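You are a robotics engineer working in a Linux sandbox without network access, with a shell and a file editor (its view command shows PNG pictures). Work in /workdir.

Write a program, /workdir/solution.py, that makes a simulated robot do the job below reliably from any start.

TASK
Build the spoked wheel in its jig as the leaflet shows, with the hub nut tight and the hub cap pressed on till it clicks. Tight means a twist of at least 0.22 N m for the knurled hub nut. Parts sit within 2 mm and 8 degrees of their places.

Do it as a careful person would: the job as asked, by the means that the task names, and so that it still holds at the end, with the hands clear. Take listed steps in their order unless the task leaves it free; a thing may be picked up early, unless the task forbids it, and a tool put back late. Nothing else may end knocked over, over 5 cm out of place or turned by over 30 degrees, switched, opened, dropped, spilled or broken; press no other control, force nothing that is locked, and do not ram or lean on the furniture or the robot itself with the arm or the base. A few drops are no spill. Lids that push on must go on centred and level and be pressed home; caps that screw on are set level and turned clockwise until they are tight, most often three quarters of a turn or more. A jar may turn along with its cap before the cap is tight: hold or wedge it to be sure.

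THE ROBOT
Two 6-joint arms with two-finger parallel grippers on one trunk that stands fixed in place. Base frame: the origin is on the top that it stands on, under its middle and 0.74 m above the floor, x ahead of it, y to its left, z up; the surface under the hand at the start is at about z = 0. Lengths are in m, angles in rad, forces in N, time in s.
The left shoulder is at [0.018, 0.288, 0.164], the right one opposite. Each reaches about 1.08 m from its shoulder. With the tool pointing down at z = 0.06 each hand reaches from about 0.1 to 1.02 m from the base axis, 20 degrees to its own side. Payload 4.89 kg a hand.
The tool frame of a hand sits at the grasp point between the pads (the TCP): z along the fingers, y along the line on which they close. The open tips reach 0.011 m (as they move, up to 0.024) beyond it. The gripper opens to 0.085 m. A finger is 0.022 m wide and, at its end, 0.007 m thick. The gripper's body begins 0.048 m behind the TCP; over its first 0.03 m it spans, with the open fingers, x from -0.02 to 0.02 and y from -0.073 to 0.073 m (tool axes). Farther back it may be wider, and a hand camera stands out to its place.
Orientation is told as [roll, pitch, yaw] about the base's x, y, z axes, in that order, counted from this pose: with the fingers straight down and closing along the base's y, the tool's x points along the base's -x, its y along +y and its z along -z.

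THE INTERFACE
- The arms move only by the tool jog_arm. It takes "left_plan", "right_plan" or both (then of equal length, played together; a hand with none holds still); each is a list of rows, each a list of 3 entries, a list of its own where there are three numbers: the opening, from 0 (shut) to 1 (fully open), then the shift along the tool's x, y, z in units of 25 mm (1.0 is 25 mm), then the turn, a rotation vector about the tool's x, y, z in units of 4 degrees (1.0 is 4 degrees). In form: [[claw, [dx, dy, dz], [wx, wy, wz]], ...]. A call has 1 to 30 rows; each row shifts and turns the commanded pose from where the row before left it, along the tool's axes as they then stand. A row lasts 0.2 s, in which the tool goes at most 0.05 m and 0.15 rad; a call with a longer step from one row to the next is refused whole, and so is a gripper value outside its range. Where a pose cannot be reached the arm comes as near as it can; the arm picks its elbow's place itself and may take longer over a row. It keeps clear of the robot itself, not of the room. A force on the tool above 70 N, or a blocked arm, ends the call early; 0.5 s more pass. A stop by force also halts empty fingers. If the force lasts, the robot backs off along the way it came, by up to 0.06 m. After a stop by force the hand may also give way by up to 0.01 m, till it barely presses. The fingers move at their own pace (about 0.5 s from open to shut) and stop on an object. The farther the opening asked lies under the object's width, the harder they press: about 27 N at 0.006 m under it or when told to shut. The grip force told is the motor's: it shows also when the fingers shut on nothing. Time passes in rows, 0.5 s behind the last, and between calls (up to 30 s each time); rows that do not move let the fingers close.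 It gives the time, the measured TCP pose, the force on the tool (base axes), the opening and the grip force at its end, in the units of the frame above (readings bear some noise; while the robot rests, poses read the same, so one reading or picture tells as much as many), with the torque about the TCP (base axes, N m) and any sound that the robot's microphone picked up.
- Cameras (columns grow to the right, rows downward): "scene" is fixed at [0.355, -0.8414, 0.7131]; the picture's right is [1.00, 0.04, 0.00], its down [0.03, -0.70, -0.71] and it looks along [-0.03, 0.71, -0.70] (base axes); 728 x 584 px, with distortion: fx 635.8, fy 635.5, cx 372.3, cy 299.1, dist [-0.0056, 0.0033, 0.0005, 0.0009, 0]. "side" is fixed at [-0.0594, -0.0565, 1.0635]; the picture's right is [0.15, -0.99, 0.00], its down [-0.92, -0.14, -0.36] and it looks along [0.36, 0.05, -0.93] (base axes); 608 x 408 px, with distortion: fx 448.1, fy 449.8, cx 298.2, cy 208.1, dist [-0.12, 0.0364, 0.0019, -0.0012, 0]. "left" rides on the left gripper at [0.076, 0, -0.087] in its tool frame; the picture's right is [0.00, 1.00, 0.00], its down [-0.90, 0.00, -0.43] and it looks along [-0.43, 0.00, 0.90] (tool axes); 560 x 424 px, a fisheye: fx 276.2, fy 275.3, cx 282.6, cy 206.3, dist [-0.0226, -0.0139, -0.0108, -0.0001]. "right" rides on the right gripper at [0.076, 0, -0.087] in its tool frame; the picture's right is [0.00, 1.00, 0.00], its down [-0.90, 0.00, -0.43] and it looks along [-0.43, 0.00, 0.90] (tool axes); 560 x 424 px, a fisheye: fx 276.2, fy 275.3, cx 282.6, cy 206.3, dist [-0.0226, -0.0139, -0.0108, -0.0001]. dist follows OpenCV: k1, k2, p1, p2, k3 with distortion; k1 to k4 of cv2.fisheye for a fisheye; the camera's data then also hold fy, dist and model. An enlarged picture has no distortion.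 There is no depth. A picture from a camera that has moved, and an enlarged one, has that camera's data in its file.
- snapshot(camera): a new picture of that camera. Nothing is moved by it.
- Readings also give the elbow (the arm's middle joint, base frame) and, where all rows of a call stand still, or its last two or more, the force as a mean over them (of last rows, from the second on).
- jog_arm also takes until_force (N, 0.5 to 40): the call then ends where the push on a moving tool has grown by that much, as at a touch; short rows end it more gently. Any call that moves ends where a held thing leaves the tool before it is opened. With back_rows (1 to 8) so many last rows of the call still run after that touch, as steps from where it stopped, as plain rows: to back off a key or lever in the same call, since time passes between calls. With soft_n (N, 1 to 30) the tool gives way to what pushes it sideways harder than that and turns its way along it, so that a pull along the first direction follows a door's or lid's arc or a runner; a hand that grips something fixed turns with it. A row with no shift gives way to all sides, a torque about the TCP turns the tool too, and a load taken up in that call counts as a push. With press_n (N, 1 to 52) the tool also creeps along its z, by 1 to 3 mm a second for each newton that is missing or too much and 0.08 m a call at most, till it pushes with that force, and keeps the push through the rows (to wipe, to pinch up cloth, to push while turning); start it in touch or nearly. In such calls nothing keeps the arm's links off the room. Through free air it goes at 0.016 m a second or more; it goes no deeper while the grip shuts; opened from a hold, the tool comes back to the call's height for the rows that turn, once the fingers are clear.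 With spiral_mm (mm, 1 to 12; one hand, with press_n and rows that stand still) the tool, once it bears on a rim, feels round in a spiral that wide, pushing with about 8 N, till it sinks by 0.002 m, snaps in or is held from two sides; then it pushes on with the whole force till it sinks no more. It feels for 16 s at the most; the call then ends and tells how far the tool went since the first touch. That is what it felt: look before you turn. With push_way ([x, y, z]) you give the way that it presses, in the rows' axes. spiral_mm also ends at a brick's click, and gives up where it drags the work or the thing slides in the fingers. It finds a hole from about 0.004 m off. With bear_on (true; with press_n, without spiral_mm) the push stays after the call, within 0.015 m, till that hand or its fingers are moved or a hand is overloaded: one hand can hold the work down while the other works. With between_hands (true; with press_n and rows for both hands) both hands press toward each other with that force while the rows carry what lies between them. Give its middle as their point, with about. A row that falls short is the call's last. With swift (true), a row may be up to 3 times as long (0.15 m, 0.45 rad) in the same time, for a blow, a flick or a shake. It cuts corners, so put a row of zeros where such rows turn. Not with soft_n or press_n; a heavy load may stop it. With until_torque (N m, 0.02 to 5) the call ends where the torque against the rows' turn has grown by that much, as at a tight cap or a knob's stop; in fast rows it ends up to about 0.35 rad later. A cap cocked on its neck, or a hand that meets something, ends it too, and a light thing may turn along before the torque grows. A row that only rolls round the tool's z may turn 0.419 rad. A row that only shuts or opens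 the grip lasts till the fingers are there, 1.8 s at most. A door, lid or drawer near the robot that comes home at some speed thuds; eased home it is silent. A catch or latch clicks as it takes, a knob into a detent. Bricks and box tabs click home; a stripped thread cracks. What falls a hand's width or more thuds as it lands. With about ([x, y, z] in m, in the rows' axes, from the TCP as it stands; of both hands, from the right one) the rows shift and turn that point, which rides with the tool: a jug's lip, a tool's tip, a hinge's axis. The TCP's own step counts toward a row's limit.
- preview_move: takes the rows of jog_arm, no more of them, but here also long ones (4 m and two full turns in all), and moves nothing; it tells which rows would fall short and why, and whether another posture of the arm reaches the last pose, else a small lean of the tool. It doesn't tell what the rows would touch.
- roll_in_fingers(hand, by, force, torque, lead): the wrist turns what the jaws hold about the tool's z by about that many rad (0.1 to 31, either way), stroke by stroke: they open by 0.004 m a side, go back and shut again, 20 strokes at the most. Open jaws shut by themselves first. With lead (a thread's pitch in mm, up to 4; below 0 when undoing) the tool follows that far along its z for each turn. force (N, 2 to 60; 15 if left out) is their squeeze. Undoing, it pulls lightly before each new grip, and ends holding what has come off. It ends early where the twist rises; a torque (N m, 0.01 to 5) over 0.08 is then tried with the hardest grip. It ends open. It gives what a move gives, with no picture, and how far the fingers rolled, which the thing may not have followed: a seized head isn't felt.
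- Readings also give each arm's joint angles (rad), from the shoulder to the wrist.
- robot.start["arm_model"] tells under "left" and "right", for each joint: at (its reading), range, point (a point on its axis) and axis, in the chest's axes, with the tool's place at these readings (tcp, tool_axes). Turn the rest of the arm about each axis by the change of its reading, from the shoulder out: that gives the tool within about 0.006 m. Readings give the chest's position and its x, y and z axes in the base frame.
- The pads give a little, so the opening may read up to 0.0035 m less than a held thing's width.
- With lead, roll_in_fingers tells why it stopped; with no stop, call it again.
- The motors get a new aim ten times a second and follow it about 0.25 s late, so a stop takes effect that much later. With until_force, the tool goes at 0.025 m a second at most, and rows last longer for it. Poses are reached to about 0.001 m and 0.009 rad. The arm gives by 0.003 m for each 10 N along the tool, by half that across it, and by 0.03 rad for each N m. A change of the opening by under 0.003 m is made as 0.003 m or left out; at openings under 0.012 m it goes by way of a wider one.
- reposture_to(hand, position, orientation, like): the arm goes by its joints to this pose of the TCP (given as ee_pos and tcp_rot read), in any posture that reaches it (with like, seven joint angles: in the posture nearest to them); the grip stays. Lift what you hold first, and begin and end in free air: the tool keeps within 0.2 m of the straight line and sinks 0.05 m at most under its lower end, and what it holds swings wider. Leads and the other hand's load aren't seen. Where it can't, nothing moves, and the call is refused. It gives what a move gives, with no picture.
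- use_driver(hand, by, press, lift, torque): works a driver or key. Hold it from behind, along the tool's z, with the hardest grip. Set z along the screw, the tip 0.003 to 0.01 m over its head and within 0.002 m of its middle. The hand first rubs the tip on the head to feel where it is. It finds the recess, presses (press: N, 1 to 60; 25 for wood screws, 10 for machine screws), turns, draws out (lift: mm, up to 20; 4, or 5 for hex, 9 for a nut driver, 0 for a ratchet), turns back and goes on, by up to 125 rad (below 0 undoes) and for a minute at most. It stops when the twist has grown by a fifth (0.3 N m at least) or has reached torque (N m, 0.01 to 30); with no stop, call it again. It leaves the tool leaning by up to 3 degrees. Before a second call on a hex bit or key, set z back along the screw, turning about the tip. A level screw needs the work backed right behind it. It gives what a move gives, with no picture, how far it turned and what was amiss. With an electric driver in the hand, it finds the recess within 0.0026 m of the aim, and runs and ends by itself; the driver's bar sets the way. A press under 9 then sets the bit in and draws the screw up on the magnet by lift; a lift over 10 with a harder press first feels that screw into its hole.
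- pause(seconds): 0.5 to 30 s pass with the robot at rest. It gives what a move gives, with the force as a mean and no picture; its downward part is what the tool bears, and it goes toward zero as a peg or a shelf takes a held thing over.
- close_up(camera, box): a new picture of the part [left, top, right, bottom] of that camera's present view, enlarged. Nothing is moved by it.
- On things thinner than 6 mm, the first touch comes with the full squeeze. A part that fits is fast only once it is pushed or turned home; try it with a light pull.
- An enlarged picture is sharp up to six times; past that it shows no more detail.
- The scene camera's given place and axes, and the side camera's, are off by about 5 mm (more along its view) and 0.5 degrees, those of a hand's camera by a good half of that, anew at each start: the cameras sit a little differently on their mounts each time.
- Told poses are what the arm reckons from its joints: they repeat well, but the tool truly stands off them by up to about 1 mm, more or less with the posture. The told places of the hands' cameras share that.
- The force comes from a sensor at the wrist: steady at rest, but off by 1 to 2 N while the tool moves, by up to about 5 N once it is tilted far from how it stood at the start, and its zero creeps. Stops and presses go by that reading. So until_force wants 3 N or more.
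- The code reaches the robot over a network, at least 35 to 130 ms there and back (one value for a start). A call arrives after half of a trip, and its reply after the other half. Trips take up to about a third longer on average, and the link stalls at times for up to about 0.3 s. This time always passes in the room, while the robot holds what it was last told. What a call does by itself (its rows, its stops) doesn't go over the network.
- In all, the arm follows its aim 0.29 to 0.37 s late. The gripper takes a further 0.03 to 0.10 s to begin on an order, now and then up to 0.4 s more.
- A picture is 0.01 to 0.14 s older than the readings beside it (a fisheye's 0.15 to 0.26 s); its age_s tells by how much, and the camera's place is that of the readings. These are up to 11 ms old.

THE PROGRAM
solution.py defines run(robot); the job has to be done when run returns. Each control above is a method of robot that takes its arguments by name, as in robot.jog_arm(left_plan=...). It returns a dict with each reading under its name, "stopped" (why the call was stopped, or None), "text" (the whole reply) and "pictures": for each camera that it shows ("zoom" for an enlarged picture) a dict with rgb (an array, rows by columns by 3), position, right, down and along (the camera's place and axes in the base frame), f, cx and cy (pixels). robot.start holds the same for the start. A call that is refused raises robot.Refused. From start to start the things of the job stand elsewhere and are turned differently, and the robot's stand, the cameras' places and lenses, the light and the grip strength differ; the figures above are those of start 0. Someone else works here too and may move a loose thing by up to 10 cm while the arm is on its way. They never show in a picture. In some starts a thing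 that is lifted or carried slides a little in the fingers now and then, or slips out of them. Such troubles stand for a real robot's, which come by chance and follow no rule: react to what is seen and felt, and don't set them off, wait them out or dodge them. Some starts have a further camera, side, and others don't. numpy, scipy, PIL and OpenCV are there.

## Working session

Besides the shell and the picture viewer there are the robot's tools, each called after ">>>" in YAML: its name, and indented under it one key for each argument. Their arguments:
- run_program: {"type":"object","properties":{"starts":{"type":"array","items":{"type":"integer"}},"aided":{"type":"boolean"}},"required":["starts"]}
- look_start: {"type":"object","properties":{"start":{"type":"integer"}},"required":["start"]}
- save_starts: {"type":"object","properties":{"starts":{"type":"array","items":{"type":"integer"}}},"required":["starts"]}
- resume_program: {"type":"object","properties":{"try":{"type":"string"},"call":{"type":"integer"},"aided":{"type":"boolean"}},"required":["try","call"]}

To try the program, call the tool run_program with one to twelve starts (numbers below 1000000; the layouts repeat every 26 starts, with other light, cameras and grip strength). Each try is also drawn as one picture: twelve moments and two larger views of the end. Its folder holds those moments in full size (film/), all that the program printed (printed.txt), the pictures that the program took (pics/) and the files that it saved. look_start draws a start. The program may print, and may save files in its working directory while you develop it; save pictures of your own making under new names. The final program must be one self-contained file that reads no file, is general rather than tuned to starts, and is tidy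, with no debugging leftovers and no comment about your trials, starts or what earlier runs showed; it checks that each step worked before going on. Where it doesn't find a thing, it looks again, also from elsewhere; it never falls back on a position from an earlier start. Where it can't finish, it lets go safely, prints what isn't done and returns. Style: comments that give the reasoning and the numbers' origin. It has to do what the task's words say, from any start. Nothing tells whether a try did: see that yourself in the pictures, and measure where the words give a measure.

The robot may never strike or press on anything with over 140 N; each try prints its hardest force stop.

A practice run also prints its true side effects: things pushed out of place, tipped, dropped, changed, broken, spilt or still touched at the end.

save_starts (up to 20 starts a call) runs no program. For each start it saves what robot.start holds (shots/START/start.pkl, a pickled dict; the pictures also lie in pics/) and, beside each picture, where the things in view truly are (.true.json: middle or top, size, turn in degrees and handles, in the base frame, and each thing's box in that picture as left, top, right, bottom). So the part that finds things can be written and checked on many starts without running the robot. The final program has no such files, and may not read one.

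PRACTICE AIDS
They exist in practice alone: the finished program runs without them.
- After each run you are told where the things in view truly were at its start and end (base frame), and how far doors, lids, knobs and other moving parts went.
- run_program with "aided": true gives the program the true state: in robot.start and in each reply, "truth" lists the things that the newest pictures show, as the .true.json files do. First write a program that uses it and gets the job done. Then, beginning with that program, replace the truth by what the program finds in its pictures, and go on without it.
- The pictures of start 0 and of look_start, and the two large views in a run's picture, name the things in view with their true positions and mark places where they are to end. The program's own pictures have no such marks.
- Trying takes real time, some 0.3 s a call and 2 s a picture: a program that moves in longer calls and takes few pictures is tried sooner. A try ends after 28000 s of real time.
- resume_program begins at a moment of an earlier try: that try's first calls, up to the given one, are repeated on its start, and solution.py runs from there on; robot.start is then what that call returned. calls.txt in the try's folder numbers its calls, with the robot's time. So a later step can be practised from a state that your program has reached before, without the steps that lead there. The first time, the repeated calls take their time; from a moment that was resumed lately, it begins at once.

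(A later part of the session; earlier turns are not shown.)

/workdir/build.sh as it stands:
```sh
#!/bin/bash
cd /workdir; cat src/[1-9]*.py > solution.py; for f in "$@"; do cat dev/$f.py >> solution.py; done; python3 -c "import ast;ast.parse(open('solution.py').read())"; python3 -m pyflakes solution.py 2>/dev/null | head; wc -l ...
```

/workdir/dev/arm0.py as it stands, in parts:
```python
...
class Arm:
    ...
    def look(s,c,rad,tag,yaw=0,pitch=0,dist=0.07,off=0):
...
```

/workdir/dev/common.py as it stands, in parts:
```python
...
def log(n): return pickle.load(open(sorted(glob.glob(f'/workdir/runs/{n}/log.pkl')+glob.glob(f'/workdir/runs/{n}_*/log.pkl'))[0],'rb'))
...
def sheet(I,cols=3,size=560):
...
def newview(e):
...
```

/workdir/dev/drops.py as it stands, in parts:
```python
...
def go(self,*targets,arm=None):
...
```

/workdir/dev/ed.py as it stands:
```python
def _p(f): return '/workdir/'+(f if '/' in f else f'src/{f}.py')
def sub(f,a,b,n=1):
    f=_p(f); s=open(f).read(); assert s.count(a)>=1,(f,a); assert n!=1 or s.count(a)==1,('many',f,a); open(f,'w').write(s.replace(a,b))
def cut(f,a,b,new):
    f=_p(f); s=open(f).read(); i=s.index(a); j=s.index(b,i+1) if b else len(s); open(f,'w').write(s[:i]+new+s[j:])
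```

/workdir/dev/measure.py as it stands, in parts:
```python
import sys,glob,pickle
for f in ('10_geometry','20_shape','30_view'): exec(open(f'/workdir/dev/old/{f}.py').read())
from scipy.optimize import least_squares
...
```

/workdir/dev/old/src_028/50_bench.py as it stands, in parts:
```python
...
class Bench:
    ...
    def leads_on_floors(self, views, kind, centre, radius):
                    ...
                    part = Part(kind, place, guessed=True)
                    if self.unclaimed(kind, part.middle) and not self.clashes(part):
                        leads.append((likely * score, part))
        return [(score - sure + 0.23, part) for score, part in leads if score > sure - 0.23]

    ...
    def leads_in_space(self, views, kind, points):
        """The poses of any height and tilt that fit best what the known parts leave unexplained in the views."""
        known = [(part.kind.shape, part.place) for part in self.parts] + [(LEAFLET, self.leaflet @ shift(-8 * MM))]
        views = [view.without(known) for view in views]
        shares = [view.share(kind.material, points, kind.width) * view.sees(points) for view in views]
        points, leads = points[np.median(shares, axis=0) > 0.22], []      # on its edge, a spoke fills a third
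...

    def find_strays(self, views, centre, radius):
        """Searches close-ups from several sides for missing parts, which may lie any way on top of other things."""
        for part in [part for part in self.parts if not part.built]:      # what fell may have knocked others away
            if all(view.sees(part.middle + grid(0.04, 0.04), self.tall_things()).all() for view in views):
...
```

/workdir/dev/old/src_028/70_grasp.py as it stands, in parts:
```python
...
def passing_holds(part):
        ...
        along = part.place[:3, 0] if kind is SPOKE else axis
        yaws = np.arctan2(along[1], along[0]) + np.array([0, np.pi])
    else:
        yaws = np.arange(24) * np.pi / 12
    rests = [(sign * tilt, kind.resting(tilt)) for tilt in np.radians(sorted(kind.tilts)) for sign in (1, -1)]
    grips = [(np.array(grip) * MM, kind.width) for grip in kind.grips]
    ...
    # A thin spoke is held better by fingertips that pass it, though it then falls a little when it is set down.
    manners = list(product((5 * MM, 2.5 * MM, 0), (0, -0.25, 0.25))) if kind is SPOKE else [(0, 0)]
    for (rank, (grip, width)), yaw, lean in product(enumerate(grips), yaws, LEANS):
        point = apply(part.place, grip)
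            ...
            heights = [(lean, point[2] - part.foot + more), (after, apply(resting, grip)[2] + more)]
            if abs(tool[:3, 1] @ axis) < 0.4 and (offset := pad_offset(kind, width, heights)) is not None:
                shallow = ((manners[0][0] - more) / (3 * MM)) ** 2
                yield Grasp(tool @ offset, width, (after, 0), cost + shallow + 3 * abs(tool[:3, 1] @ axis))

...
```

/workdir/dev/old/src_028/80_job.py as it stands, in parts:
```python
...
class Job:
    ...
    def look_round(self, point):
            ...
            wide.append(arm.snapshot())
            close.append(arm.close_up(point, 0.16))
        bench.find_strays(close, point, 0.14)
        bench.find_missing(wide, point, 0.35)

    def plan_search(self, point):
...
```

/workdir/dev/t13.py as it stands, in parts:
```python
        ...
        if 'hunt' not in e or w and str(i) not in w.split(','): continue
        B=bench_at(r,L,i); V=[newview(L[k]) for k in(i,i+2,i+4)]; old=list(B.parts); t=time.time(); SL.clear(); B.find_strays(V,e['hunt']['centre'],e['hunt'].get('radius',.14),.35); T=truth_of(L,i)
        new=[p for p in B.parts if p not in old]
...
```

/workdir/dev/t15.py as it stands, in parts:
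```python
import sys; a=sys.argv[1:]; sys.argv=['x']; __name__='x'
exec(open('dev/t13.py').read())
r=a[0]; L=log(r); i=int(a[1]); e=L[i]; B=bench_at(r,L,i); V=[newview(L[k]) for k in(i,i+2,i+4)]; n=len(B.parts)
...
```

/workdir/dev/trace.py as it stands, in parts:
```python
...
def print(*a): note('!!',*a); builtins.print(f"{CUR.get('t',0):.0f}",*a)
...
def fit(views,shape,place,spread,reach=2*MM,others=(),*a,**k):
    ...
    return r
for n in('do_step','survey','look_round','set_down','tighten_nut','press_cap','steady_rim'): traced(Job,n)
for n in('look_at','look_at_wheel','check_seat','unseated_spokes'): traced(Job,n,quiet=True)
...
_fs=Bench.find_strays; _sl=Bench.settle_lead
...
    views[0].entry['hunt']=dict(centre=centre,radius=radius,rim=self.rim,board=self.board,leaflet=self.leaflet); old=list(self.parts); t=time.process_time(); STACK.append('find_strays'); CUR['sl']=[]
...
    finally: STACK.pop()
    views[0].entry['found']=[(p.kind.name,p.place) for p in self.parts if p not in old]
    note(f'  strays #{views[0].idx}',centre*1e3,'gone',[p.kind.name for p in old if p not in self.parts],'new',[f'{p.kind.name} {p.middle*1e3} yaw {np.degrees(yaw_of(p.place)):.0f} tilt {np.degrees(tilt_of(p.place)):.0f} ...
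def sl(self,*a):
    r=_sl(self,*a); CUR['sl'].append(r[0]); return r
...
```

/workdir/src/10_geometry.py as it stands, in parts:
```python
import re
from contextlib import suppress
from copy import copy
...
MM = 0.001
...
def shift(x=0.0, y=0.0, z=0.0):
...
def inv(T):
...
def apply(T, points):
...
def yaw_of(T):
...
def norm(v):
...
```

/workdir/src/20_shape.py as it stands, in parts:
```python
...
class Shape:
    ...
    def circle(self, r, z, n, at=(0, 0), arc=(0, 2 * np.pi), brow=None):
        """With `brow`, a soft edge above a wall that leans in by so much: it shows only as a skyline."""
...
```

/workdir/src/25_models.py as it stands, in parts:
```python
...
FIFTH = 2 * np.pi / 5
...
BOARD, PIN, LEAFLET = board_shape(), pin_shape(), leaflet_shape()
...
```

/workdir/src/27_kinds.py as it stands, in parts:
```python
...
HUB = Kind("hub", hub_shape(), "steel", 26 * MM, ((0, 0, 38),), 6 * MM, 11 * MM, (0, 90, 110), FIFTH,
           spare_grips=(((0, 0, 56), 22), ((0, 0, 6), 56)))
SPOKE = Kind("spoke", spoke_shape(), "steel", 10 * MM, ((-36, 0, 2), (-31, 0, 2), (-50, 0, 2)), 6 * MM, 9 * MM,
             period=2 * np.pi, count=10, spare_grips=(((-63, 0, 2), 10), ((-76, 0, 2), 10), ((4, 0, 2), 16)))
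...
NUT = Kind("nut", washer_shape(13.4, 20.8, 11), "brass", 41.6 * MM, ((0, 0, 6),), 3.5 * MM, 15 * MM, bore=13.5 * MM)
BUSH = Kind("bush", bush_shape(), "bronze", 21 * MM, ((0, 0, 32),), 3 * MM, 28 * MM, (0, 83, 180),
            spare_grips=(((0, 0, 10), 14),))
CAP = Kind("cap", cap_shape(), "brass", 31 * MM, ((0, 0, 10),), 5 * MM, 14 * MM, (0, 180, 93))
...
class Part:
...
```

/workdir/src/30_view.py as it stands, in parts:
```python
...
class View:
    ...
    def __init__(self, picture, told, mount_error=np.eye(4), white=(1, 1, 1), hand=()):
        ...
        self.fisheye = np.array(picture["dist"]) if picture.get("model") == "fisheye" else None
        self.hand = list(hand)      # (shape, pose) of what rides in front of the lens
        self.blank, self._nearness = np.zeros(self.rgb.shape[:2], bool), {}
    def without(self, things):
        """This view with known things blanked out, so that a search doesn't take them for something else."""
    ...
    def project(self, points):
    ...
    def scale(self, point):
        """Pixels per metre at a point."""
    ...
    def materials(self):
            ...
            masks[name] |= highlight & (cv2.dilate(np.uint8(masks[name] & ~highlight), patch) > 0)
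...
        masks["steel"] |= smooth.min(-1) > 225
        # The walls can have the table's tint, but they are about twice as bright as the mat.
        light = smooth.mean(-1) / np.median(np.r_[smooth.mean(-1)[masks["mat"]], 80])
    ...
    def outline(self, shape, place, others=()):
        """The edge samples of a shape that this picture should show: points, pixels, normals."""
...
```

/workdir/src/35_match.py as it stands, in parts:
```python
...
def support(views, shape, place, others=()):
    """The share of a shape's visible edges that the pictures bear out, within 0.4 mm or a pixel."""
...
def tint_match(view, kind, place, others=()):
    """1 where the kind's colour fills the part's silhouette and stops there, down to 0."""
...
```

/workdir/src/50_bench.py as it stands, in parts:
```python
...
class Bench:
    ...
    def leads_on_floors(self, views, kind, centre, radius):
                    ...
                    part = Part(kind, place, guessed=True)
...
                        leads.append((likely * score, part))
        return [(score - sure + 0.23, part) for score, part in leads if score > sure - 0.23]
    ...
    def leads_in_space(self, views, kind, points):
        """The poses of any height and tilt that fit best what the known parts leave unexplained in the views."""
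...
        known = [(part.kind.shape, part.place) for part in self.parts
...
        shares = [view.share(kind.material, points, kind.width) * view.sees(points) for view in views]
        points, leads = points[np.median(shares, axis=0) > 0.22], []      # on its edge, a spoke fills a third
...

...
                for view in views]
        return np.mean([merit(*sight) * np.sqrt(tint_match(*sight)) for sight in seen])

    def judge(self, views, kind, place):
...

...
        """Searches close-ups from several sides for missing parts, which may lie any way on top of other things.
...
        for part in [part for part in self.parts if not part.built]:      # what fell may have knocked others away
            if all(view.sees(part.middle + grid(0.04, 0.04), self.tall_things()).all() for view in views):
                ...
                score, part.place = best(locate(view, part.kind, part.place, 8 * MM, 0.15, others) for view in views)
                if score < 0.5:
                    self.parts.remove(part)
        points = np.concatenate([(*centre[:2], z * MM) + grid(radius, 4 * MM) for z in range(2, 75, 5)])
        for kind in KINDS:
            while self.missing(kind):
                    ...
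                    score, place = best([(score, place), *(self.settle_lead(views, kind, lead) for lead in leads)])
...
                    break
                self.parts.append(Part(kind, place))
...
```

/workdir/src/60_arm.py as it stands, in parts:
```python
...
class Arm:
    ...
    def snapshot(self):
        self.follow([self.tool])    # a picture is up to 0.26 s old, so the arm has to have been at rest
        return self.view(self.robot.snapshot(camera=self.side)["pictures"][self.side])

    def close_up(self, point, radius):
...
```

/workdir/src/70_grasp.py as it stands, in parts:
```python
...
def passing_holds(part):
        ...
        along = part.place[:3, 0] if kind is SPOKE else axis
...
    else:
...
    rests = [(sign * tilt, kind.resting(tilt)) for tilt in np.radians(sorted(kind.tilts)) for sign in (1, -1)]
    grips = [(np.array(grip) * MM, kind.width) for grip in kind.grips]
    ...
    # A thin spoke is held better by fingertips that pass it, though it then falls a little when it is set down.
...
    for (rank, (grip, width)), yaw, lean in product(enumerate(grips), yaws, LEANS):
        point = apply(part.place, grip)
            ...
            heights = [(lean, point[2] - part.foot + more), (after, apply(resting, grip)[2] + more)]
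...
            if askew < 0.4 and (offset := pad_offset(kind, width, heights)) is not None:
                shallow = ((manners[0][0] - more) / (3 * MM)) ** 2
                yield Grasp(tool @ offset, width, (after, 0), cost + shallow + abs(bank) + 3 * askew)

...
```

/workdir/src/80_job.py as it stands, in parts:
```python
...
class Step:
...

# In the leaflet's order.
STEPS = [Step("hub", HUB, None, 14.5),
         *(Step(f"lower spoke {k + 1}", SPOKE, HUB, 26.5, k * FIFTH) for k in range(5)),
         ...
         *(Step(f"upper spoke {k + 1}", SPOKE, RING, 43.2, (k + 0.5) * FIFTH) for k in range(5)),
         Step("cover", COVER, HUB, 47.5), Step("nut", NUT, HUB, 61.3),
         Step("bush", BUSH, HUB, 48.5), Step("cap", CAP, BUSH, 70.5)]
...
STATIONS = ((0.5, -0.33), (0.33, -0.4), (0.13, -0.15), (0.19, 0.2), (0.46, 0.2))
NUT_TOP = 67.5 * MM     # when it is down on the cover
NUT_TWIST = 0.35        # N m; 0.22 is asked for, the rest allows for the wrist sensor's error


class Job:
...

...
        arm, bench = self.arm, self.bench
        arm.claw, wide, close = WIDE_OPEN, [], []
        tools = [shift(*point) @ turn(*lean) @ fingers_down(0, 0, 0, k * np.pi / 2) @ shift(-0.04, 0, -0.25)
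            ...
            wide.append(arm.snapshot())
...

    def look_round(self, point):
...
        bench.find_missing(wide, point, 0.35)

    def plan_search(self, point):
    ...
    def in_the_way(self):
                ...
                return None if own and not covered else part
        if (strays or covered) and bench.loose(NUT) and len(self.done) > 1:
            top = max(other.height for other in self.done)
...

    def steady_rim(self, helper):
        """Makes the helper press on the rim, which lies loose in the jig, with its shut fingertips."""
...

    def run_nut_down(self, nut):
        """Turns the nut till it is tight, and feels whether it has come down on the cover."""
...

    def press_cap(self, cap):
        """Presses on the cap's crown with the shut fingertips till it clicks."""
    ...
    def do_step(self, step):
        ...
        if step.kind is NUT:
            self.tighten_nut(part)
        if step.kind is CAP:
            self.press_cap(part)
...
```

```bash
cd /workdir && cat > /tmp/e22.py <<'EOF'
exec(open('dev/ed.py').read())
# --- bench
sub('50_bench','''        known = [(part.kind.shape, part.place) for part in self.parts] + [(LEAFLET, self.leaflet @ shift(-8 * MM))]
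        views = [view.without(known) for view in views]
''','''        # A known part that doesn't look as it should may have the missing one on top of it.
        known = [(part.kind.shape, part.place) for part in self.parts
                 if part.kind.material == kind.material and self.looks(views, part) > 0.7]
        views = [view.without([*known, (LEAFLET, self.leaflet @ shift(-8 * MM))]) for view in views]
''')
cut('50_bench','    def judge(self','    def find_strays','''    def looks(self, views, part):
        """How well the views show a part. The arm's errors differ between them, so each may shift it a little."""
        kind, others = part.kind, self.things(part)
        seen = [(view, kind, fit([view], kind.shape, part.place, level(MM, 0), 1.5 * MM, others), others)
                for view in views]
        return np.mean([merit(*sight) * np.sqrt(tint_match(*sight)) for sight in seen])

    def judge(self, views, kind, place):
        part = Part(kind, place)
        return 0.0 if self.clashes(part) else self.looks(views, part) - self.buried(part)

''')
sub('50_bench','''    def find_strays(self, views, centre, radius):
        """Searches close-ups from several sides for missing parts, which may lie any way on top of other things."""
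''','''    def find_strays(self, views, centre, radius, sure):
        """Searches close-ups from several sides for missing parts, which may lie any way on top of other things.
        Takes in those with a merit over `sure`, and returns those that are worth a second look."""
        doubtful = []
''')
sub('50_bench','''                if score < 0.5:
                    break
                self.parts.append(Part(kind, place))
''','''                if score < sure:
                    doubtful += [Part(kind, place)] * int(score > 0.35)
                    break
                self.parts.append(Part(kind, place))
        return doubtful
''')
sub('50_bench','''                    if self.unclaimed(kind, part.middle) and not self.clashes(part):
''','''                    # In the begun wheel, a wide picture can't tell a part from its neighbours.
                    crowded = self.in_wheel(part) and any(other.built for other in self.parts)
                    if self.unclaimed(kind, part.middle) and not crowded and not self.clashes(part):
''')
# --- glare
sub('30_view','''        masks["steel"] |= smooth.min(-1) > 225
''','''        masks["brass"] |= (smooth[..., :2].min(-1) > 225) & (tint[..., 1] < -0.06)
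        masks["steel"] |= smooth.min(-1) > 225
''')
# --- job
sub('80_job','''    def look_round(self, point):
        """Searches the surroundings of a point from three directions, some 0.4 rad apart and as steep as may be."""
        arm, bench, point = self.arm, self.bench, np.r_[point[:2], 0.02]
''','''    def three_views(self, point, radius):
        """Wide pictures and close-ups of a point from three directions, some 0.4 rad apart and as steep as may be."""
        arm, bench = self.arm, self.bench
''')
sub('80_job','''            close.append(arm.close_up(point, 0.16))
        bench.find_strays(close, point, 0.14)
        bench.find_missing(wide, point, 0.35)
''','''            close.append(arm.close_up(point, radius))
        return wide, close

    def look_round(self, point):
        """Searches the surroundings of a point, and looks again, much enlarged, at what leaves doubt."""
        bench, point = self.bench, np.r_[point[:2], 0.02]
        wide, close = self.three_views(point, 0.16)
        for lead in bench.find_strays(close, point, 0.14, sure=0.8):
            bench.lost.append(lead)
            _, closer = self.three_views(lead.middle, lead.kind.shape.radius + 0.04)
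            bench.find_strays(closer, lead.middle, 0.04, sure=0.5)
        bench.find_missing(wide, point, 0.35)
''')
sub('70_grasp','''    manners = list(product((5 * MM, 2.5 * MM, 0), (0, -0.25, 0.25))) if kind is SPOKE else [(0, 0)]
''','''    manners = list(product((5 * MM, 2.5 * MM, 0) if kind is SPOKE else (0,), banks))
''')
sub('70_grasp','''        yaws = np.arctan2(along[1], along[0]) + np.array([0, np.pi])
    else:
        yaws = np.arange(24) * np.pi / 12
''','''        yaws, banks = np.arctan2(along[1], along[0]) + np.array([0, np.pi]), (0, -0.25, 0.25)
    else:
        yaws, banks = np.arange(24) * np.pi / 12, (0,)
''')
sub('70_grasp','''cost + shallow + 3 * abs(tool[:3, 1] @ axis))''','''cost + shallow + abs(bank) + 3 * askew)''')
sub('70_grasp','''            if abs(tool[:3, 1] @ axis) < 0.4 and (offset''','''            askew = abs(tool[:3, 1] @ axis)
            if askew < 0.4 and (offset''')
sub('dev/trace.py','def fs(self,views,centre,radius):','def fs(self,views,centre,radius,sure):')
sub('dev/trace.py',"dict(centre=centre,","dict(centre=centre,radius=radius,")
sub('dev/trace.py','try: _fs(self,views,centre,radius)','try: r=_fs(self,views,centre,radius,sure)')
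sub('dev/trace.py',"f'{time.process_time()-t:.0f}s')\n","f'{time.process_time()-t:.0f}s',radius); return r\n")
sub('dev/t13.py',"e['hunt']['centre'],.14)","e['hunt']['centre'],e['hunt'].get('radius',.14),.35)")
sub('dev/t15.py',"e['hunt']['centre'],.14)","e['hunt']['centre'],e['hunt'].get('radius',.14),.35)")
EOF
python3 /tmp/e22.py && ./build.sh trace && cat dev/common.py | head -30 && (timeout 500 python3 dev/t13.py 028_start19:178 028_start18:151 028_start20:117 028_start16:160 2>&1 | cut -c1-300)
```

```text
2227 solution.py
import glob,pickle,sys,time
for f in sorted(glob.glob('/workdir/src/[1-9]*.py')): exec(compile(open(f).read(),f,'exec'))
np.set_printoptions(precision=3,suppress=True,linewidth=220)
def log(n): return pickle.load(open(sorted(glob.glob(f'/workdir/runs/{n}/log.pkl')+glob.glob(f'/workdir/runs/{n}_*/log.pkl'))[0],'rb'))
def white_of(rgb):
    x=np.concatenate([rgb[315:345,60:130],rgb[315:345,435:505]]).reshape(-1,3); return np.median(x/np.maximum(x.mean(1,keepdims=True),1),0)
def oldview(e,m=np.zeros(6),white=(1,1,1)):
    p=e['pic']; R=Rotation.from_matrix(np.c_[p['right'],p['down'],p['along']]).as_matrix(); T=pose(e['tool'][:3,3],R@CAMERA_MOUNT[:3,:3].T)
    v=View(p,T@CAMERA_MOUNT,nudge(m),white,[(gripper_shape(e['op']),T)]); v.tool=T; return v
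def draw(v,items=(),others=(),hand=False,text=''):
    im=np.zeros((560,560,3),np.uint8); im[:v.rgb.shape[0],:v.rgb.shape[1]]=v.rgb[:,:,::-1]
    if hand:
        uv=np.stack(np.meshgrid(np.arange(4,556,6),np.arange(4,556,6)),-1).reshape(-1,2); P=apply(v.camera,np.c_[(uv-v.centre)/v.focal,np.ones(len(uv))]*.3)
        for u in v.project(P)[~v.sees(P,grow=0)]: cv2.circle(im,tuple(u.round().astype(int).tolist()),1,(0,200,255),-1)
    for sh,P,*c in items:
        for p in v.outline(sh,P,others)[1]: cv2.circle(im,tuple(np.round(p*16).astype(int).tolist()),10,c[0] if c else (255,0,255),-1,cv2.LINE_AA,4)
    cv2.putText(im,text,(4,20),0,.7,(0,255,255),2); return im
def sheet(I,cols=3,size=560):
    I=[cv2.resize(i,(size,size*i.shape[0]//i.shape[1]),interpolation=cv2.INTER_AREA) for i in I]
    while len(I)%cols: I.append(np.zeros_like(I[0]))
    cv2.imwrite('/workdir/view/s.jpg',np.vstack([np.hstack(I[i:i+cols]) for i in range(0,len(I),cols)]),[1,90])
SH={k.name:k.shape for k in KINDS}; SH.update(RIM=RIM,PIN=PIN); KD={k.name:k for k in KINDS}
def newview(e):
    p={**e['pic'],'rgb':cv2.imdecode(e['pic']['rgb'],1)}; v=oldview({**e,'pic':p},white=e['white']); v.camera=e.get('camera',v.told@e['mount']); return v
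028_start19 178 13s [(0.88, 5), (0.47, 14), (0.41, 174), (0.33, 26), (0.24, 166), (0.22, 180)] bush [338. -17.  65.] [-1.  0. -1.] 0 
028_start18 151 45s [(0.89, 24), (0.48, 26), (0.18, 27), (0.01, 0), (0.0, 27), (0.0, 0)] spoke [359. -35.  51.] [ 1. -0.  0.] 24 
028_start20 117 25s [(0.82, 16), (0.82, 16), (0.82, 16), (0.82, 16), (0.82, 16), (0.82, 16)] nut [336. -67.  58.] [0. 0. 0.] 17 
028_start16 160 21s [(0.57, 104), (0.54, 118), (0.52, 118), (0.52, 118), (0.51, 123), (0.51, 111)] bush [346. -80.  27.] [1. 3. 3.] 83 
```

```bash
cd /workdir && (for a in "028_start15 183" "028_start16 189" "028_start48 162"; do timeout 250 python3 dev/t15.py $a 2>&1 | cut -c1-330; done) > /tmp/a.txt & cd /workdir; cat dev/t17.py; ls runs | sed 's/_start.*//' | uniq -c | tail -12; wait; cat /tmp/a.txt
```

```text
# survey scores of spokes: least accepted true score, best false score
exec(open('dev/common.py').read())
exec(open('dev/layouts.py').read().split("if __name__")[0])
cv2.setNumThreads(1)
_s=Bench.spot; S=[]
def spot(self,views,kind,*a):
    r=_s(self,views,kind,*a); S.extend((kind,s,Part(kind,p)) for s,p in r); return r
Bench.spot=spot
for r in sys.argv[1:]:
    n=int(r.split('start')[1])%26; L=log(r); S.clear()
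    m=next(e['mount'] for e in L if e['hand']=='right' and e['tag'] not in('survey','calibrate')); V=[newview({**e,'mount':m}) for e in L[:5]]
    t=time.time(); B=Bench(V); B.find_missing(V,B.rim[:3,3],.65); out=[]
    for p in B.parts:
        x=min([x for x in LAY[n] if x['name'].endswith(p.kind.name)],key=lambda x:norm(p.middle-x['centre']))
        if norm(p.middle-x['centre'])>.011 or abs(tilt_of(p.place)-np.radians(x['tilt']))>.2 or (p.kind is SPOKE and abs(wrap(yaw_of(p.place)-np.radians(x['yaw'])))>.2): out.append((p.kind.name,p.middle,round(tilt_of(p.place),1)))
    sc=lambda q: max(s for k,s,p in S if p.place is q.place)
    print(r,len(B.parts),out,round(time.time()-t),'spokes',np.round(sorted(sc(p) for p in B.parts if p.kind is SPOKE)[:3],2),'others',np.round([sc(p) for p in B.parts if p.kind is not SPOKE],2),flush=True)
      2 017
      3 018
     12 019
      1 020
     12 021
      1 022
      3 023
      4 024
      8 025
      6 026
      6 027
      6 028
bush [ 0.301 -0.113  0.031] 112.86032634269395 [(0.68, 113), (0.68, 114), (0.67, 112), (0.67, 106), (0.67, 113)]
0 0.2 []
bush [ 0.345 -0.083  0.024] 83.00000000000212 [(0.75, 83), (0.75, 83), (0.75, 83), (0.75, 83), (0.74, 83)]
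0 0.2 []
cap [ 0.222 -0.06   0.044] 87.99990271491265 [(0.81, 88), (0.8, 88), (0.8, 88), (0.79, 80), (0.79, 80)]
0 0.1 []
```

```bash
cd /workdir && cp view/s.jpg /tmp/c.jpg && python3 dev/t15.py 028_start16 189 >/dev/null && python3 -c "
import cv2,numpy as np
a=cv2.imread('/tmp/c.jpg');b=cv2.imread('view/s.jpg');cv2.imwrite('view/s.jpg',np.vstack([a[:,:1000],b[:,:1000]]))"
```

```text
(no output)
```

View /workdir/view/s.jpg

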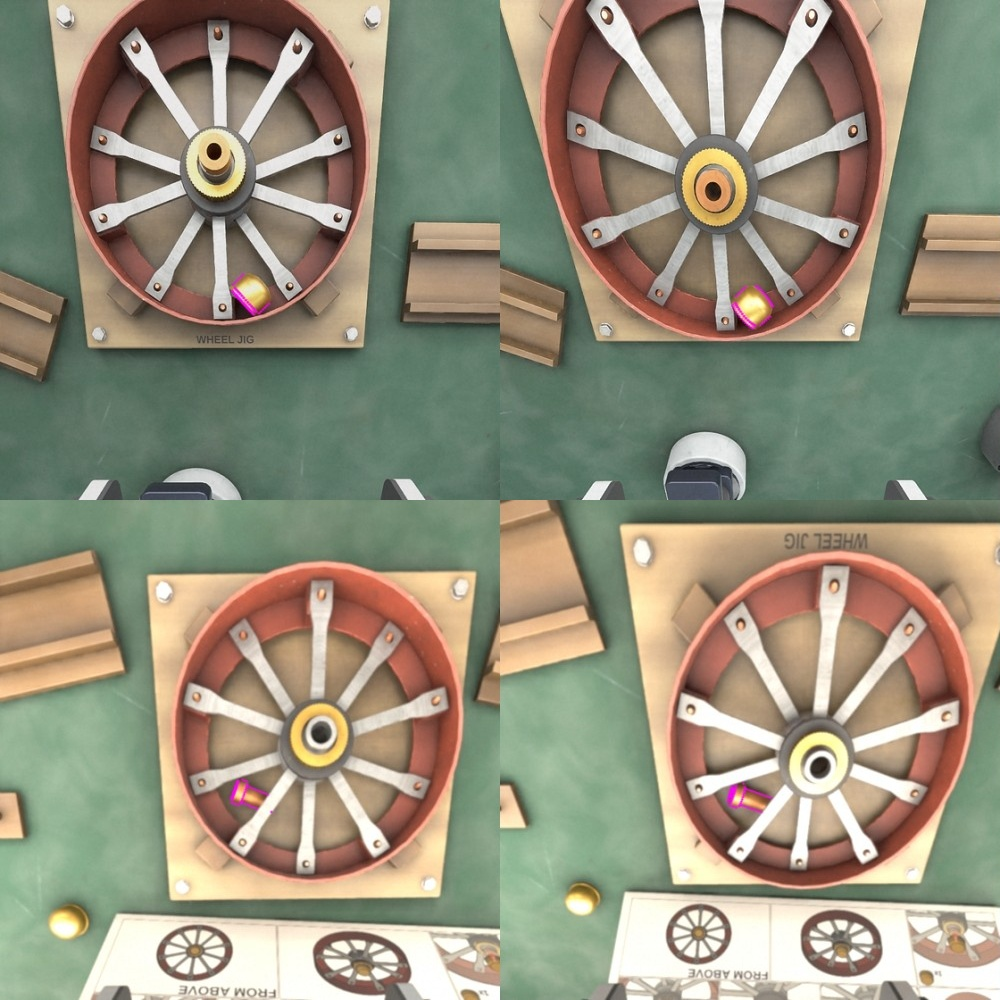

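```bash
cd /workdir && cat > /tmp/e23.py <<'EOF'
exec(open('dev/ed.py').read())
sub('10_geometry','from contextlib import suppress','from contextlib import contextmanager, suppress')
cut('80_job','        if (strays or covered) and bench.loose(NUT)','    def steady_rim','''        if (strays or covered) and len(self.done) > 1:
            layer = [other for other in self.done if other.height == max(self.done, key=STEPS.index).height]
            for other in sorted(layer, key=lambda s: sum(norm(self.done[s].middle - part.middle) for part in strays)):
                if next(self.choose(self.done[other]), None):
                    if other.kind is NUT:
                        with self.rim_held():
                            self.run_nut_up(self.done[other])
                    self.done[other].built = False
                    return self.done.pop(other)
        return None

''')
cut('80_job','    def run_nut_down','    def press_cap','''    @contextmanager
    def rim_held(self):
        """Meanwhile the other hand holds the rim down, lest the wheel turn along with the nut."""
        arm, helper = self.arm, self.arms[OTHER[self.arm.side]]
        self.use(helper.side)
        above = self.steady_rim(helper)
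        self.arm, arm.claw = arm, NUT.width + 12 * MM
        try:
            away = np.pi / 2 * MIRROR[arm.side][1, 1]       # the camera points away from the helper
            self.go(*(fingers_down(*self.bench.rim[:2, 3], CRUISE, away + a) for a in (0, 0.4, -0.4)))
            yield
        finally:
            arm.move(straight(arm.tool, raised(arm.tool, CRUISE)))
            helper.move(straight(helper.tool, shift(z=0.02) @ above))
            self.go(arm.ready)
            self.use(arm.side)

    def reach_round_nut(self, nut):
        arm, grip = self.arm, apply(nut.place, np.array(NUT.grips[0]) * MM)
        target = fingers_down(*grip, yaw_of(arm.tool @ FINGERS_DOWN)) @ pad_offset(NUT, NUT.width, [(0, 1)])
        arm.settle(shift(z=15 * MM) @ target)
        arm.touch(target)
        return target

    def run_nut_up(self, nut):
        """Turns the nut off its thread, and leaves it lying on the hub."""
        self.reach_round_nut(nut)
        self.arm.roll(by=-1.4 * NUT_TURN, lead=-NUT_PITCH, torque=3 * NUT_TWIST)
        self.arm.let_go()
        nut.place = shift(z=NUT_SET_ON * MM - nut.foot) @ nut.place

    def run_nut_down(self, nut):
        """Turns the nut till it is tight, and feels whether it has come down on the cover."""
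        arm, target, rolled, tight = self.arm, self.reach_round_nut(nut), 0.0, False
        while rolled < 1.5 * NUT_TURN and not tight and "nothing" not in str(arm.readings["stopped"]):
            rolled += max(arm.roll(by=12, lead=NUT_PITCH, torque=NUT_TWIST), 3)
            tight = arm.twist(NUT_TWIST) > 0.75 * NUT_TWIST
        arm.claw = NUT.width + 12 * MM
        arm.settle(shift(z=12 * MM) @ target)
        arm.grip(29 * MM)       # just clear of the hub's shaft, over the nut's top
        arm.touch(target, force=4)
        if not tight or arm.tool[2, 3] - tip_reach(29 * MM) > NUT_TOP + 2.2 * MM:
            arm.grip(NUT.width + 12 * MM)
            self.run_nut_up(nut)
            raise Trouble("the nut did not come down tight, and was undone again")
        nut.place = shift(z=NUT_TOP - 11 * MM - nut.foot) @ nut.place

''')
sub('80_job','''            self.tighten_nut(part)
''','''            with self.rim_held():
                self.run_nut_down(part)
''')
sub('80_job','Step("nut", NUT, HUB, 61.3)','Step("nut", NUT, HUB, NUT_SET_ON)')
sub('80_job','''NUT_TOP = 67.5 * MM     # when it is down on the cover
NUT_TWIST = 0.35        # N m; 0.22 is asked for, the rest allows for the wrist sensor's error
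''','')
sub('80_job','''# In the leaflet's order.
''','''NUT_SET_ON = 61.3       # mm; there its thread meets the hub's, 5 mm over the cover
NUT_TOP = 67.5 * MM     # when it is down on the cover
NUT_PITCH, NUT_TURN = 1.5, 20       # mm a turn, and so the rad that it takes for those 5 mm
NUT_TWIST = 0.35        # N m; 0.22 is asked for, the rest allows for the wrist sensor's error

# In the leaflet's order.
''')
sub('dev/trace.py',"'tighten_nut',","'run_nut_up',")
EOF
python3 /tmp/e23.py && cat > dev/undo.py <<'EOF'


# ---- DEV ONLY: drops the bush or the cap into the wheel
_si=Job.set_in; DONE=set()
def si(self,step):
    rng=np.random.default_rng(int(self.robot.start['pictures']['left']['rgb'].sum())%2**31); a=self.arm
    if step.kind is (BUSH,CAP)[int(rng.random()<.4)] and not DONE:
        DONE.add(1); ang=yaw_of(self.bench.rim)+FIFTH/4+rng.integers(10)*FIFTH/2
        T=self.go(*self.easiest(a,[raised(shift(.068*np.cos(ang),.068*np.sin(ang))@s@inv(a.hold),.13) for s in self.seats(step)]))
        part=a.part; a.let_go(); raise Lost(part,'DROPPED')
    return _si(self,step)
Job.set_in=si
EOF
sed -n '/^_ts=/,$p' dev/drops.py >> dev/undo.py; ./build.sh trace undo; python3 dev/t17.py $(ls runs | grep '^025' | head -4) > /tmp/a.txt & python3 dev/t17.py $(ls runs | grep '^028') | cut -c1-200; wait; cut -c1-200 /tmp/a.txt
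```

```text
2259 solution.py
028_start15 16 [] 32 spokes [0.84 0.84 0.85] others [0.62 0.73 0.93 0.9  0.49 0.71]
028_start16 16 [] 30 spokes [0.74 0.75 0.76] others [0.55 0.7  0.71 0.92 0.46 0.55]
028_start18 16 [] 49 spokes [0.64 0.66 0.68] others [0.47 0.67 0.7  0.86 0.44 0.85]
028_start19 16 [] 37 spokes [0.77 0.81 0.81] others [0.51 0.7  0.71 0.85 0.25 0.73]
028_start20 16 [] 29 spokes [0.8  0.82 0.85] others [0.66 0.64 0.85 0.89 0.52 0.51]
028_start48 16 [] 28 spokes [0.84 0.84 0.84] others [0.74 0.64 0.8  0.93 0.49 0.85]
025_start12 16 [] 49 spokes [0.65 0.65 0.66] others [0.68 0.69 0.88 0.87 0.43 0.78]
025_start14 16 [] 32 spokes [0.82 0.83 0.85] others [0.62 0.7  0.74 0.87 0.52 0.91]
025_start2 16 [] 38 spokes [0.75 0.8  0.81] others [0.59 0.66 0.81 0.85 0.37 0.87]
025_start21 16 [] 32 spokes [0.84 0.86 0.88] others [0.68 0.74 0.84 0.67 0.47 0.87]
```

```bash
cd /workdir && sed 's#/workdir/src/#/workdir/dev/old/src_028/#' dev/common.py > /tmp/common_old.py && sed "s#dev/common.py#/tmp/common_old.py#" dev/t17.py > /tmp/t17o.py && python3 /tmp/t17o.py 028_start19 025_start2 | cut -c1-200; cat > dev/t20.py <<'EOF'
exec(open('dev/common.py').read())
I=[]
for r in sys.argv[1:]:
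    L=log(r); m=next(e['mount'] for e in L if e['hand']=='right' and e['tag'] not in('survey','calibrate')); V=[newview({**e,'mount':m}) for e in L[:5]]
    B=Bench(V); B.parts=[]; s,p=max(B.leads_on_floors(V,CAP,B.rim[:3,3],.65),key=lambda l:l[0])
    for v in B.best_views(V,p.middle):
        _,P=locate(v,CAP,p.place,3*MM,0); u=v.project(p.middle).astype(int); k=8
        c=cv2.copyMakeBorder(v.rgb[:,:,::-1],30,30,30,30,0)[u[1]+8:u[1]+52,u[0]+8:u[0]+52]; c=cv2.resize(c,None,fx=k,fy=k,interpolation=cv2.INTER_NEAREST)
        for q in v.outline(CAP.shape,P)[1]: cv2.circle(c,tuple(((q-u+22.5)*k).astype(int).tolist()),1,(255,0,255),-1)
        print(r,round(s+.22,2),round(support([v],CAP.shape,P),2),round(tint_match(v,CAP,P),2),round(v.scale(p.middle))); I.append(c)
sheet(I,4,250)
EOF
python3 dev/t20.py 028_start19 025_start2 028_start15 028_start20
```

```text
028_start19 16 [] 34 spokes [0.77 0.81 0.81] others [0.51 0.7  0.71 0.85 0.25 0.73]
025_start2 16 [] 34 spokes [0.75 0.8  0.81] others [0.59 0.66 0.81 0.85 0.37 0.87]
028_start19 0.25 0.46 0.95 630
028_start19 0.25 0.03 0.0 564
025_start2 0.37 0.5 1.0 608
025_start2 0.37 0.42 1.0 598
028_start15 0.49 0.43 1.0 615
028_start15 0.49 0.58 1.0 583
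028_start20 0.52 0.55 1.0 628
028_start20 0.52 0.58 1.0 582
```

View /workdir/view/s.jpg

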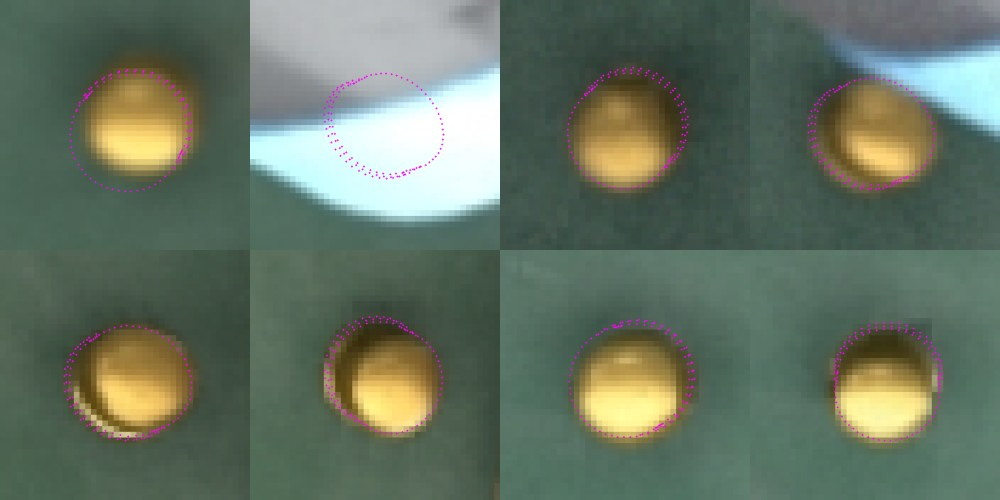

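```bash
cd /workdir && cat > /tmp/e24.py <<'EOF'
exec(open('dev/ed.py').read())
sub('60_arm','''        return self.view(self.robot.snapshot(camera=self.side)["pictures"][self.side])
''','''        view = self.view(self.robot.snapshot(camera=self.side)["pictures"][self.side])
        view.hand.append((OWN_SHOULDER, shoulder_at(self.side, self.joints[0])))
        return view
''')
sub('30_view','(shape, pose) of what rides in front of the lens','(shape, pose) of the arm\'s own parts in front of the lens')
sub('dev/common.py',"v.told@e['mount']); return v","v.told@e['mount']); j=joints_for(e['hand'],e['tool'],.1); v.hand+=[(OWN_SHOULDER,shoulder_at(e['hand'],j[0]))] if v.fisheye is not None and j is not None else []; return v")
EOF
python3 /tmp/e24.py; ./build.sh trace undo; python3 dev/t17.py 028_start19 025_start2 | cut -c1-200
```

```text
2261 solution.py
028_start19 16 [] 37 spokes [0.77 0.81 0.81] others [0.51 0.7  0.71 0.85 0.32 0.73]
025_start2 16 [] 38 spokes [0.75 0.8  0.81] others [0.59 0.66 0.81 0.85 0.43 0.87]
```

>>> run_program:
  starts: [1,3,15,16]
  aided: true

```text
start 1: the program ran to its end; ended at 1479 s after 741 calls; force stops 0; side effects: none; picture: runs/029_start1/film.png
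truly, at the start (base frame, m): wheel hub middle [0.07, 0.201, 0.031], turned -33.0 degrees; slotted hub ring middle [0.402, 0.253, 0.008], turned 67.0 degrees; hub cover middle [0.37, -0.206, 0.005], turned -13.0 degrees; steel spoke middle [0.224, 0.324, 0.022], turned 3.0 degrees; steel spoke middle [0.227, 0.286, 0.022], turned 3.0 degrees; steel spoke middle [0.23, 0.247, 0.022], turned 5.0 degrees; steel spoke middle [0.232, 0.208, 0.022], turned 6.0 degrees; steel spoke middle [0.235, 0.169, 0.022], turned 4.0 degrees; steel spoke middle [0.192, -0.234, 0.022], turned 9.0 degrees; steel spoke middle [0.198, -0.273, 0.022], turned 8.0 degrees; steel spoke middle [0.203, -0.311, 0.022], turned 7.0 degrees; steel spoke middle [0.209, -0.35, 0.022], turned 8.0 degrees; steel spoke middle [0.215, -0.389, 0.022], turned 9.0 degrees; flanged axle bush middle [0.301, -0.481, 0.018], turned 175.0 degrees; knurled hub nut middle [0.499, -0.336, 0.006], turned -139.0 degrees; domed hub cap middle [0.378, -0.406, 0.012], turned 116.0 degrees
truly, at the end (base frame, m): wheel hub middle [0.306, -0.035, 0.046], turned -92.0 degrees; slotted hub ring middle [0.306, -0.035, 0.04], turned 87.0 degrees; hub cover middle [0.306, -0.035, 0.052], turned -15.0 degrees; steel spoke middle [0.367, -0.035, 0.029], turned 1.0 degrees; steel spoke middle [0.325, 0.023, 0.029], turned 73.0 degrees; steel spoke middle [0.258, 0.001, 0.029], turned 144.0 degrees; steel spoke middle [0.257, -0.07, 0.029], turned -144.0 degrees; steel spoke middle [0.324, -0.092, 0.029], turned -71.0 degrees; steel spoke middle [0.355, 0.0, 0.046], turned 37.0 degrees; steel spoke middle [0.246, -0.034, 0.046], turned -180.0 degrees; steel spoke middle [0.288, 0.023, 0.046], turned 108.0 degrees; steel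 spoke middle [0.287, -0.092, 0.046], turned -107.0 degrees; steel spoke middle [0.355, -0.071, 0.046], turned -35.0 degrees; flanged axle bush middle [0.306, -0.035, 0.067], turned -168.0 degrees; knurled hub nut middle [0.306, -0.035, 0.062], turned -158.0 degrees; domed hub cap middle [0.306, -0.035, 0.081], turned 138.0 degrees
199 lower spoke 3: the spoke slipped out of the fingers
286 lower spoke 4: the spoke slipped out of the fingers
346 lower spoke 4: the spoke could not be reached, as the fingers met something
407 lower spoke 4: the spoke could not be reached, as the fingers met something
467 lower spoke 4: the spoke could not be reached, as the fingers met something
539 lower spoke 4: the spoke could not be reached, as the fingers met something
612 lower spoke 4: the spoke could not be reached, as the fingers met something
711 lower spoke 4: the spoke slipped out of the fingers
955 upper spoke 3: the spoke slipped out of the fingers
1328 bush: the bush DROPPED
1479 The wheel is built, the nut is tight and the cap has clicked.
1479 END left 0 cpu 592 refusals 0

start 3: the program ran to its end; ended at 885 s after 496 calls; force stops 0; side effects: none; picture: runs/029_start3/film.png
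truly, at the start (base frame, m): wheel hub middle [0.409, 0.386, 0.031], turned -97.0 degrees; slotted hub ring middle [0.289, 0.215, 0.008], turned -69.0 degrees; hub cover middle [0.548, -0.385, 0.005], turned 59.0 degrees; steel spoke middle [0.166, 0.3, 0.022], turned 9.0 degrees; steel spoke middle [0.173, 0.261, 0.022], turned 9.0 degrees; steel spoke middle [0.179, 0.223, 0.022], turned 11.0 degrees; steel spoke middle [0.186, 0.184, 0.022], turned 12.0 degrees; steel spoke middle [0.193, 0.146, 0.022], turned 11.0 degrees; steel spoke middle [0.249, -0.212, 0.022], turned -14.0 degrees; steel spoke middle [0.239, -0.249, 0.022], turned -16.0 degrees; steel spoke middle [0.229, -0.287, 0.022], turned -17.0 degrees; steel spoke middle [0.218, -0.324, 0.022], turned -16.0 degrees; steel spoke middle [0.208, -0.362, 0.022], turned -14.0 degrees; flanged axle bush middle [0.407, -0.354, 0.018], turned 110.0 degrees; knurled hub nut middle [0.561, -0.275, 0.006], turned -69.0 degrees; domed hub cap middle [0.344, -0.242, 0.012], turned 147.0 degrees
truly, at the end (base frame, m): wheel hub middle [0.306, -0.035, 0.046], turned -163.0 degrees; slotted hub ring middle [0.306, -0.035, 0.04], turned -55.0 degrees; hub cover middle [0.306, -0.035, 0.052], turned 102.0 degrees; steel spoke middle [0.257, -0.07, 0.029], turned -144.0 degrees; steel spoke middle [0.355, 0.0, 0.046], turned 36.0 degrees; steel spoke middle [0.324, -0.093, 0.029], turned -72.0 degrees; steel spoke middle [0.257, 0.001, 0.029], turned 144.0 degrees; steel spoke middle [0.325, 0.022, 0.029], turned 72.0 degrees; steel spoke middle [0.367, -0.036, 0.029], turned 0.0 degrees; steel spoke middle [0.288, 0.022, 0.046], turned 108.0 degrees; steel spoke middle [0.246, -0.034, 0.046], turned 180.0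 degrees; steel spoke middle [0.355, -0.071, 0.046], turned -36.0 degrees; steel spoke middle [0.287, -0.092, 0.046], turned -108.0 degrees; flanged axle bush middle [0.306, -0.035, 0.067], turned -177.0 degrees; knurled hub nut middle [0.306, -0.035, 0.062], turned -40.0 degrees; domed hub cap middle [0.306, -0.035, 0.081], turned 169.0 degrees
752 bush: the bush DROPPED
884 The wheel is built, the nut is tight and the cap has clicked.
884 END left 0 cpu 143 refusals 0

start 15: the program ran to its end; ended at 934 s after 506 calls; force stops 0; side effects: none; picture: runs/029_start15/film.png
truly, at the start (base frame, m): wheel hub middle [0.39, 0.417, 0.031], turned 153.0 degrees; slotted hub ring middle [0.347, 0.165, 0.008], turned 26.0 degrees; hub cover middle [0.498, -0.319, 0.005], turned -170.0 degrees; steel spoke middle [0.179, 0.329, 0.022], turned 10.0 degrees; steel spoke middle [0.187, 0.291, 0.022], turned 10.0 degrees; steel spoke middle [0.195, 0.252, 0.022], turned 12.0 degrees; steel spoke middle [0.202, 0.214, 0.022], turned 13.0 degrees; steel spoke middle [0.21, 0.176, 0.022], turned 12.0 degrees; steel spoke middle [0.181, -0.221, 0.022], turned 17.0 degrees; steel spoke middle [0.191, -0.259, 0.022], turned 15.0 degrees; steel spoke middle [0.202, -0.296, 0.022], turned 14.0 degrees; steel spoke middle [0.212, -0.334, 0.022], turned 15.0 degrees; steel spoke middle [0.223, -0.371, 0.022], turned 17.0 degrees; flanged axle bush middle [0.218, -0.474, 0.018], turned -54.0 degrees; knurled hub nut middle [0.305, -0.454, 0.006], turned -41.0 degrees; domed hub cap middle [0.348, -0.213, 0.012], turned -95.0 degrees
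truly, at the end (base frame, m): wheel hub middle [0.306, -0.034, 0.046], turned 125.0 degrees; slotted hub ring middle [0.306, -0.035, 0.04], turned 17.0 degrees; hub cover middle [0.306, -0.035, 0.052], turned -172.0 degrees; steel spoke middle [0.367, -0.035, 0.029], turned 1.0 degrees; steel spoke middle [0.325, 0.023, 0.029], turned 72.0 degrees; steel spoke middle [0.258, 0.001, 0.029], turned 144.0 degrees; steel spoke middle [0.257, -0.07, 0.029], turned -144.0 degrees; steel spoke middle [0.324, -0.092, 0.029], turned -71.0 degrees; steel spoke middle [0.355, 0.001, 0.046], turned 36.0 degrees; steel spoke middle [0.288, 0.023, 0.046], turned 108.0 degrees; steel spoke middle [0.246, -0.035, 0.046], turned -179.0 degrees; steel spoke middle [0.287, -0.092, 0.046], turned -108.0 degrees; steel spoke middle [0.355, -0.071, 0.046], turned -35.0 degrees; flanged axle bush middle [0.306, -0.035, 0.067], turned -35.0 degrees; knurled hub nut middle [0.306, -0.034, 0.062], turned -34.0 degrees; domed hub cap middle [0.306, -0.034, 0.081], turned -94.0 degrees
288 ring: the ring was not between the fingers as they closed
795 bush: the bush DROPPED
934 The wheel is built, the nut is tight and the cap has clicked.
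934 END left 0 cpu 177 refusals 0

start 16: the program ran to its end; ended at 1012 s after 547 calls; force stops 0; side effects: none; picture: runs/029_start16/film.png
truly, at the start (base frame, m): wheel hub middle [0.329, 0.398, 0.031], turned 93.0 degrees; slotted hub ring middle [0.368, 0.196, 0.008], turned -64.0 degrees; hub cover middle [0.359, -0.233, 0.005], turned 59.0 degrees; steel spoke middle [0.255, 0.289, 0.022], turned -12.0 degrees; steel spoke middle [0.248, 0.251, 0.022], turned -12.0 degrees; steel spoke middle [0.241, 0.212, 0.022], turned -10.0 degrees; steel spoke middle [0.233, 0.174, 0.022], turned -9.0 degrees; steel spoke middle [0.226, 0.136, 0.022], turned -11.0 degrees; steel spoke middle [0.2, -0.215, 0.022], turned 12.0 degrees; steel spoke middle [0.208, -0.254, 0.022], turned 10.0 degrees; steel spoke middle [0.215, -0.292, 0.022], turned 9.0 degrees; steel spoke middle [0.222, -0.331, 0.022], turned 10.0 degrees; steel spoke middle [0.229, -0.369, 0.022], turned 12.0 degrees; flanged axle bush middle [0.584, -0.268, 0.018], turned -111.0 degrees; knurled hub nut middle [0.322, -0.391, 0.006], turned 168.0 degrees; domed hub cap middle [0.457, -0.268, 0.012], turned -156.0 degrees
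truly, at the end (base frame, m): wheel hub middle [0.306, -0.035, 0.046], turned 53.0 degrees; slotted hub ring middle [0.305, -0.035, 0.04], turned -55.0 degrees; hub cover middle [0.306, -0.036, 0.052], turned 57.0 degrees; steel spoke middle [0.367, -0.036, 0.029], turned -1.0 degrees; steel spoke middle [0.325, 0.022, 0.029], turned 71.0 degrees; steel spoke middle [0.258, 0.001, 0.029], turned 144.0 degrees; steel spoke middle [0.256, -0.07, 0.029], turned -144.0 degrees; steel spoke middle [0.324, -0.093, 0.029], turned -72.0 degrees; steel spoke middle [0.356, -0.001, 0.046], turned 35.0 degrees; steel spoke middle [0.288, 0.022, 0.046], turned 107.0 degrees; steel spoke middle [0.286, -0.093, 0.046], turned -108.0 degrees; steel spoke middle [0.355, -0.072, 0.046], turned -36.0 degrees; steel spoke middle [0.245, -0.034, 0.046], turned 180.0 degrees; flanged axle bush middle [0.306, -0.035, 0.067], turned -120.0 degrees; knurled hub nut middle [0.306, -0.035, 0.062], turned 168.0 degrees; domed hub cap middle [0.306, -0.035, 0.081], turned -112.0 degrees
300 ring: the ring could not be reached, as the fingers met something
871 bush: the bush DROPPED
1012 The wheel is built, the nut is tight and the cap has clicked.
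1012 END left 0 cpu 245 refusals 0
```

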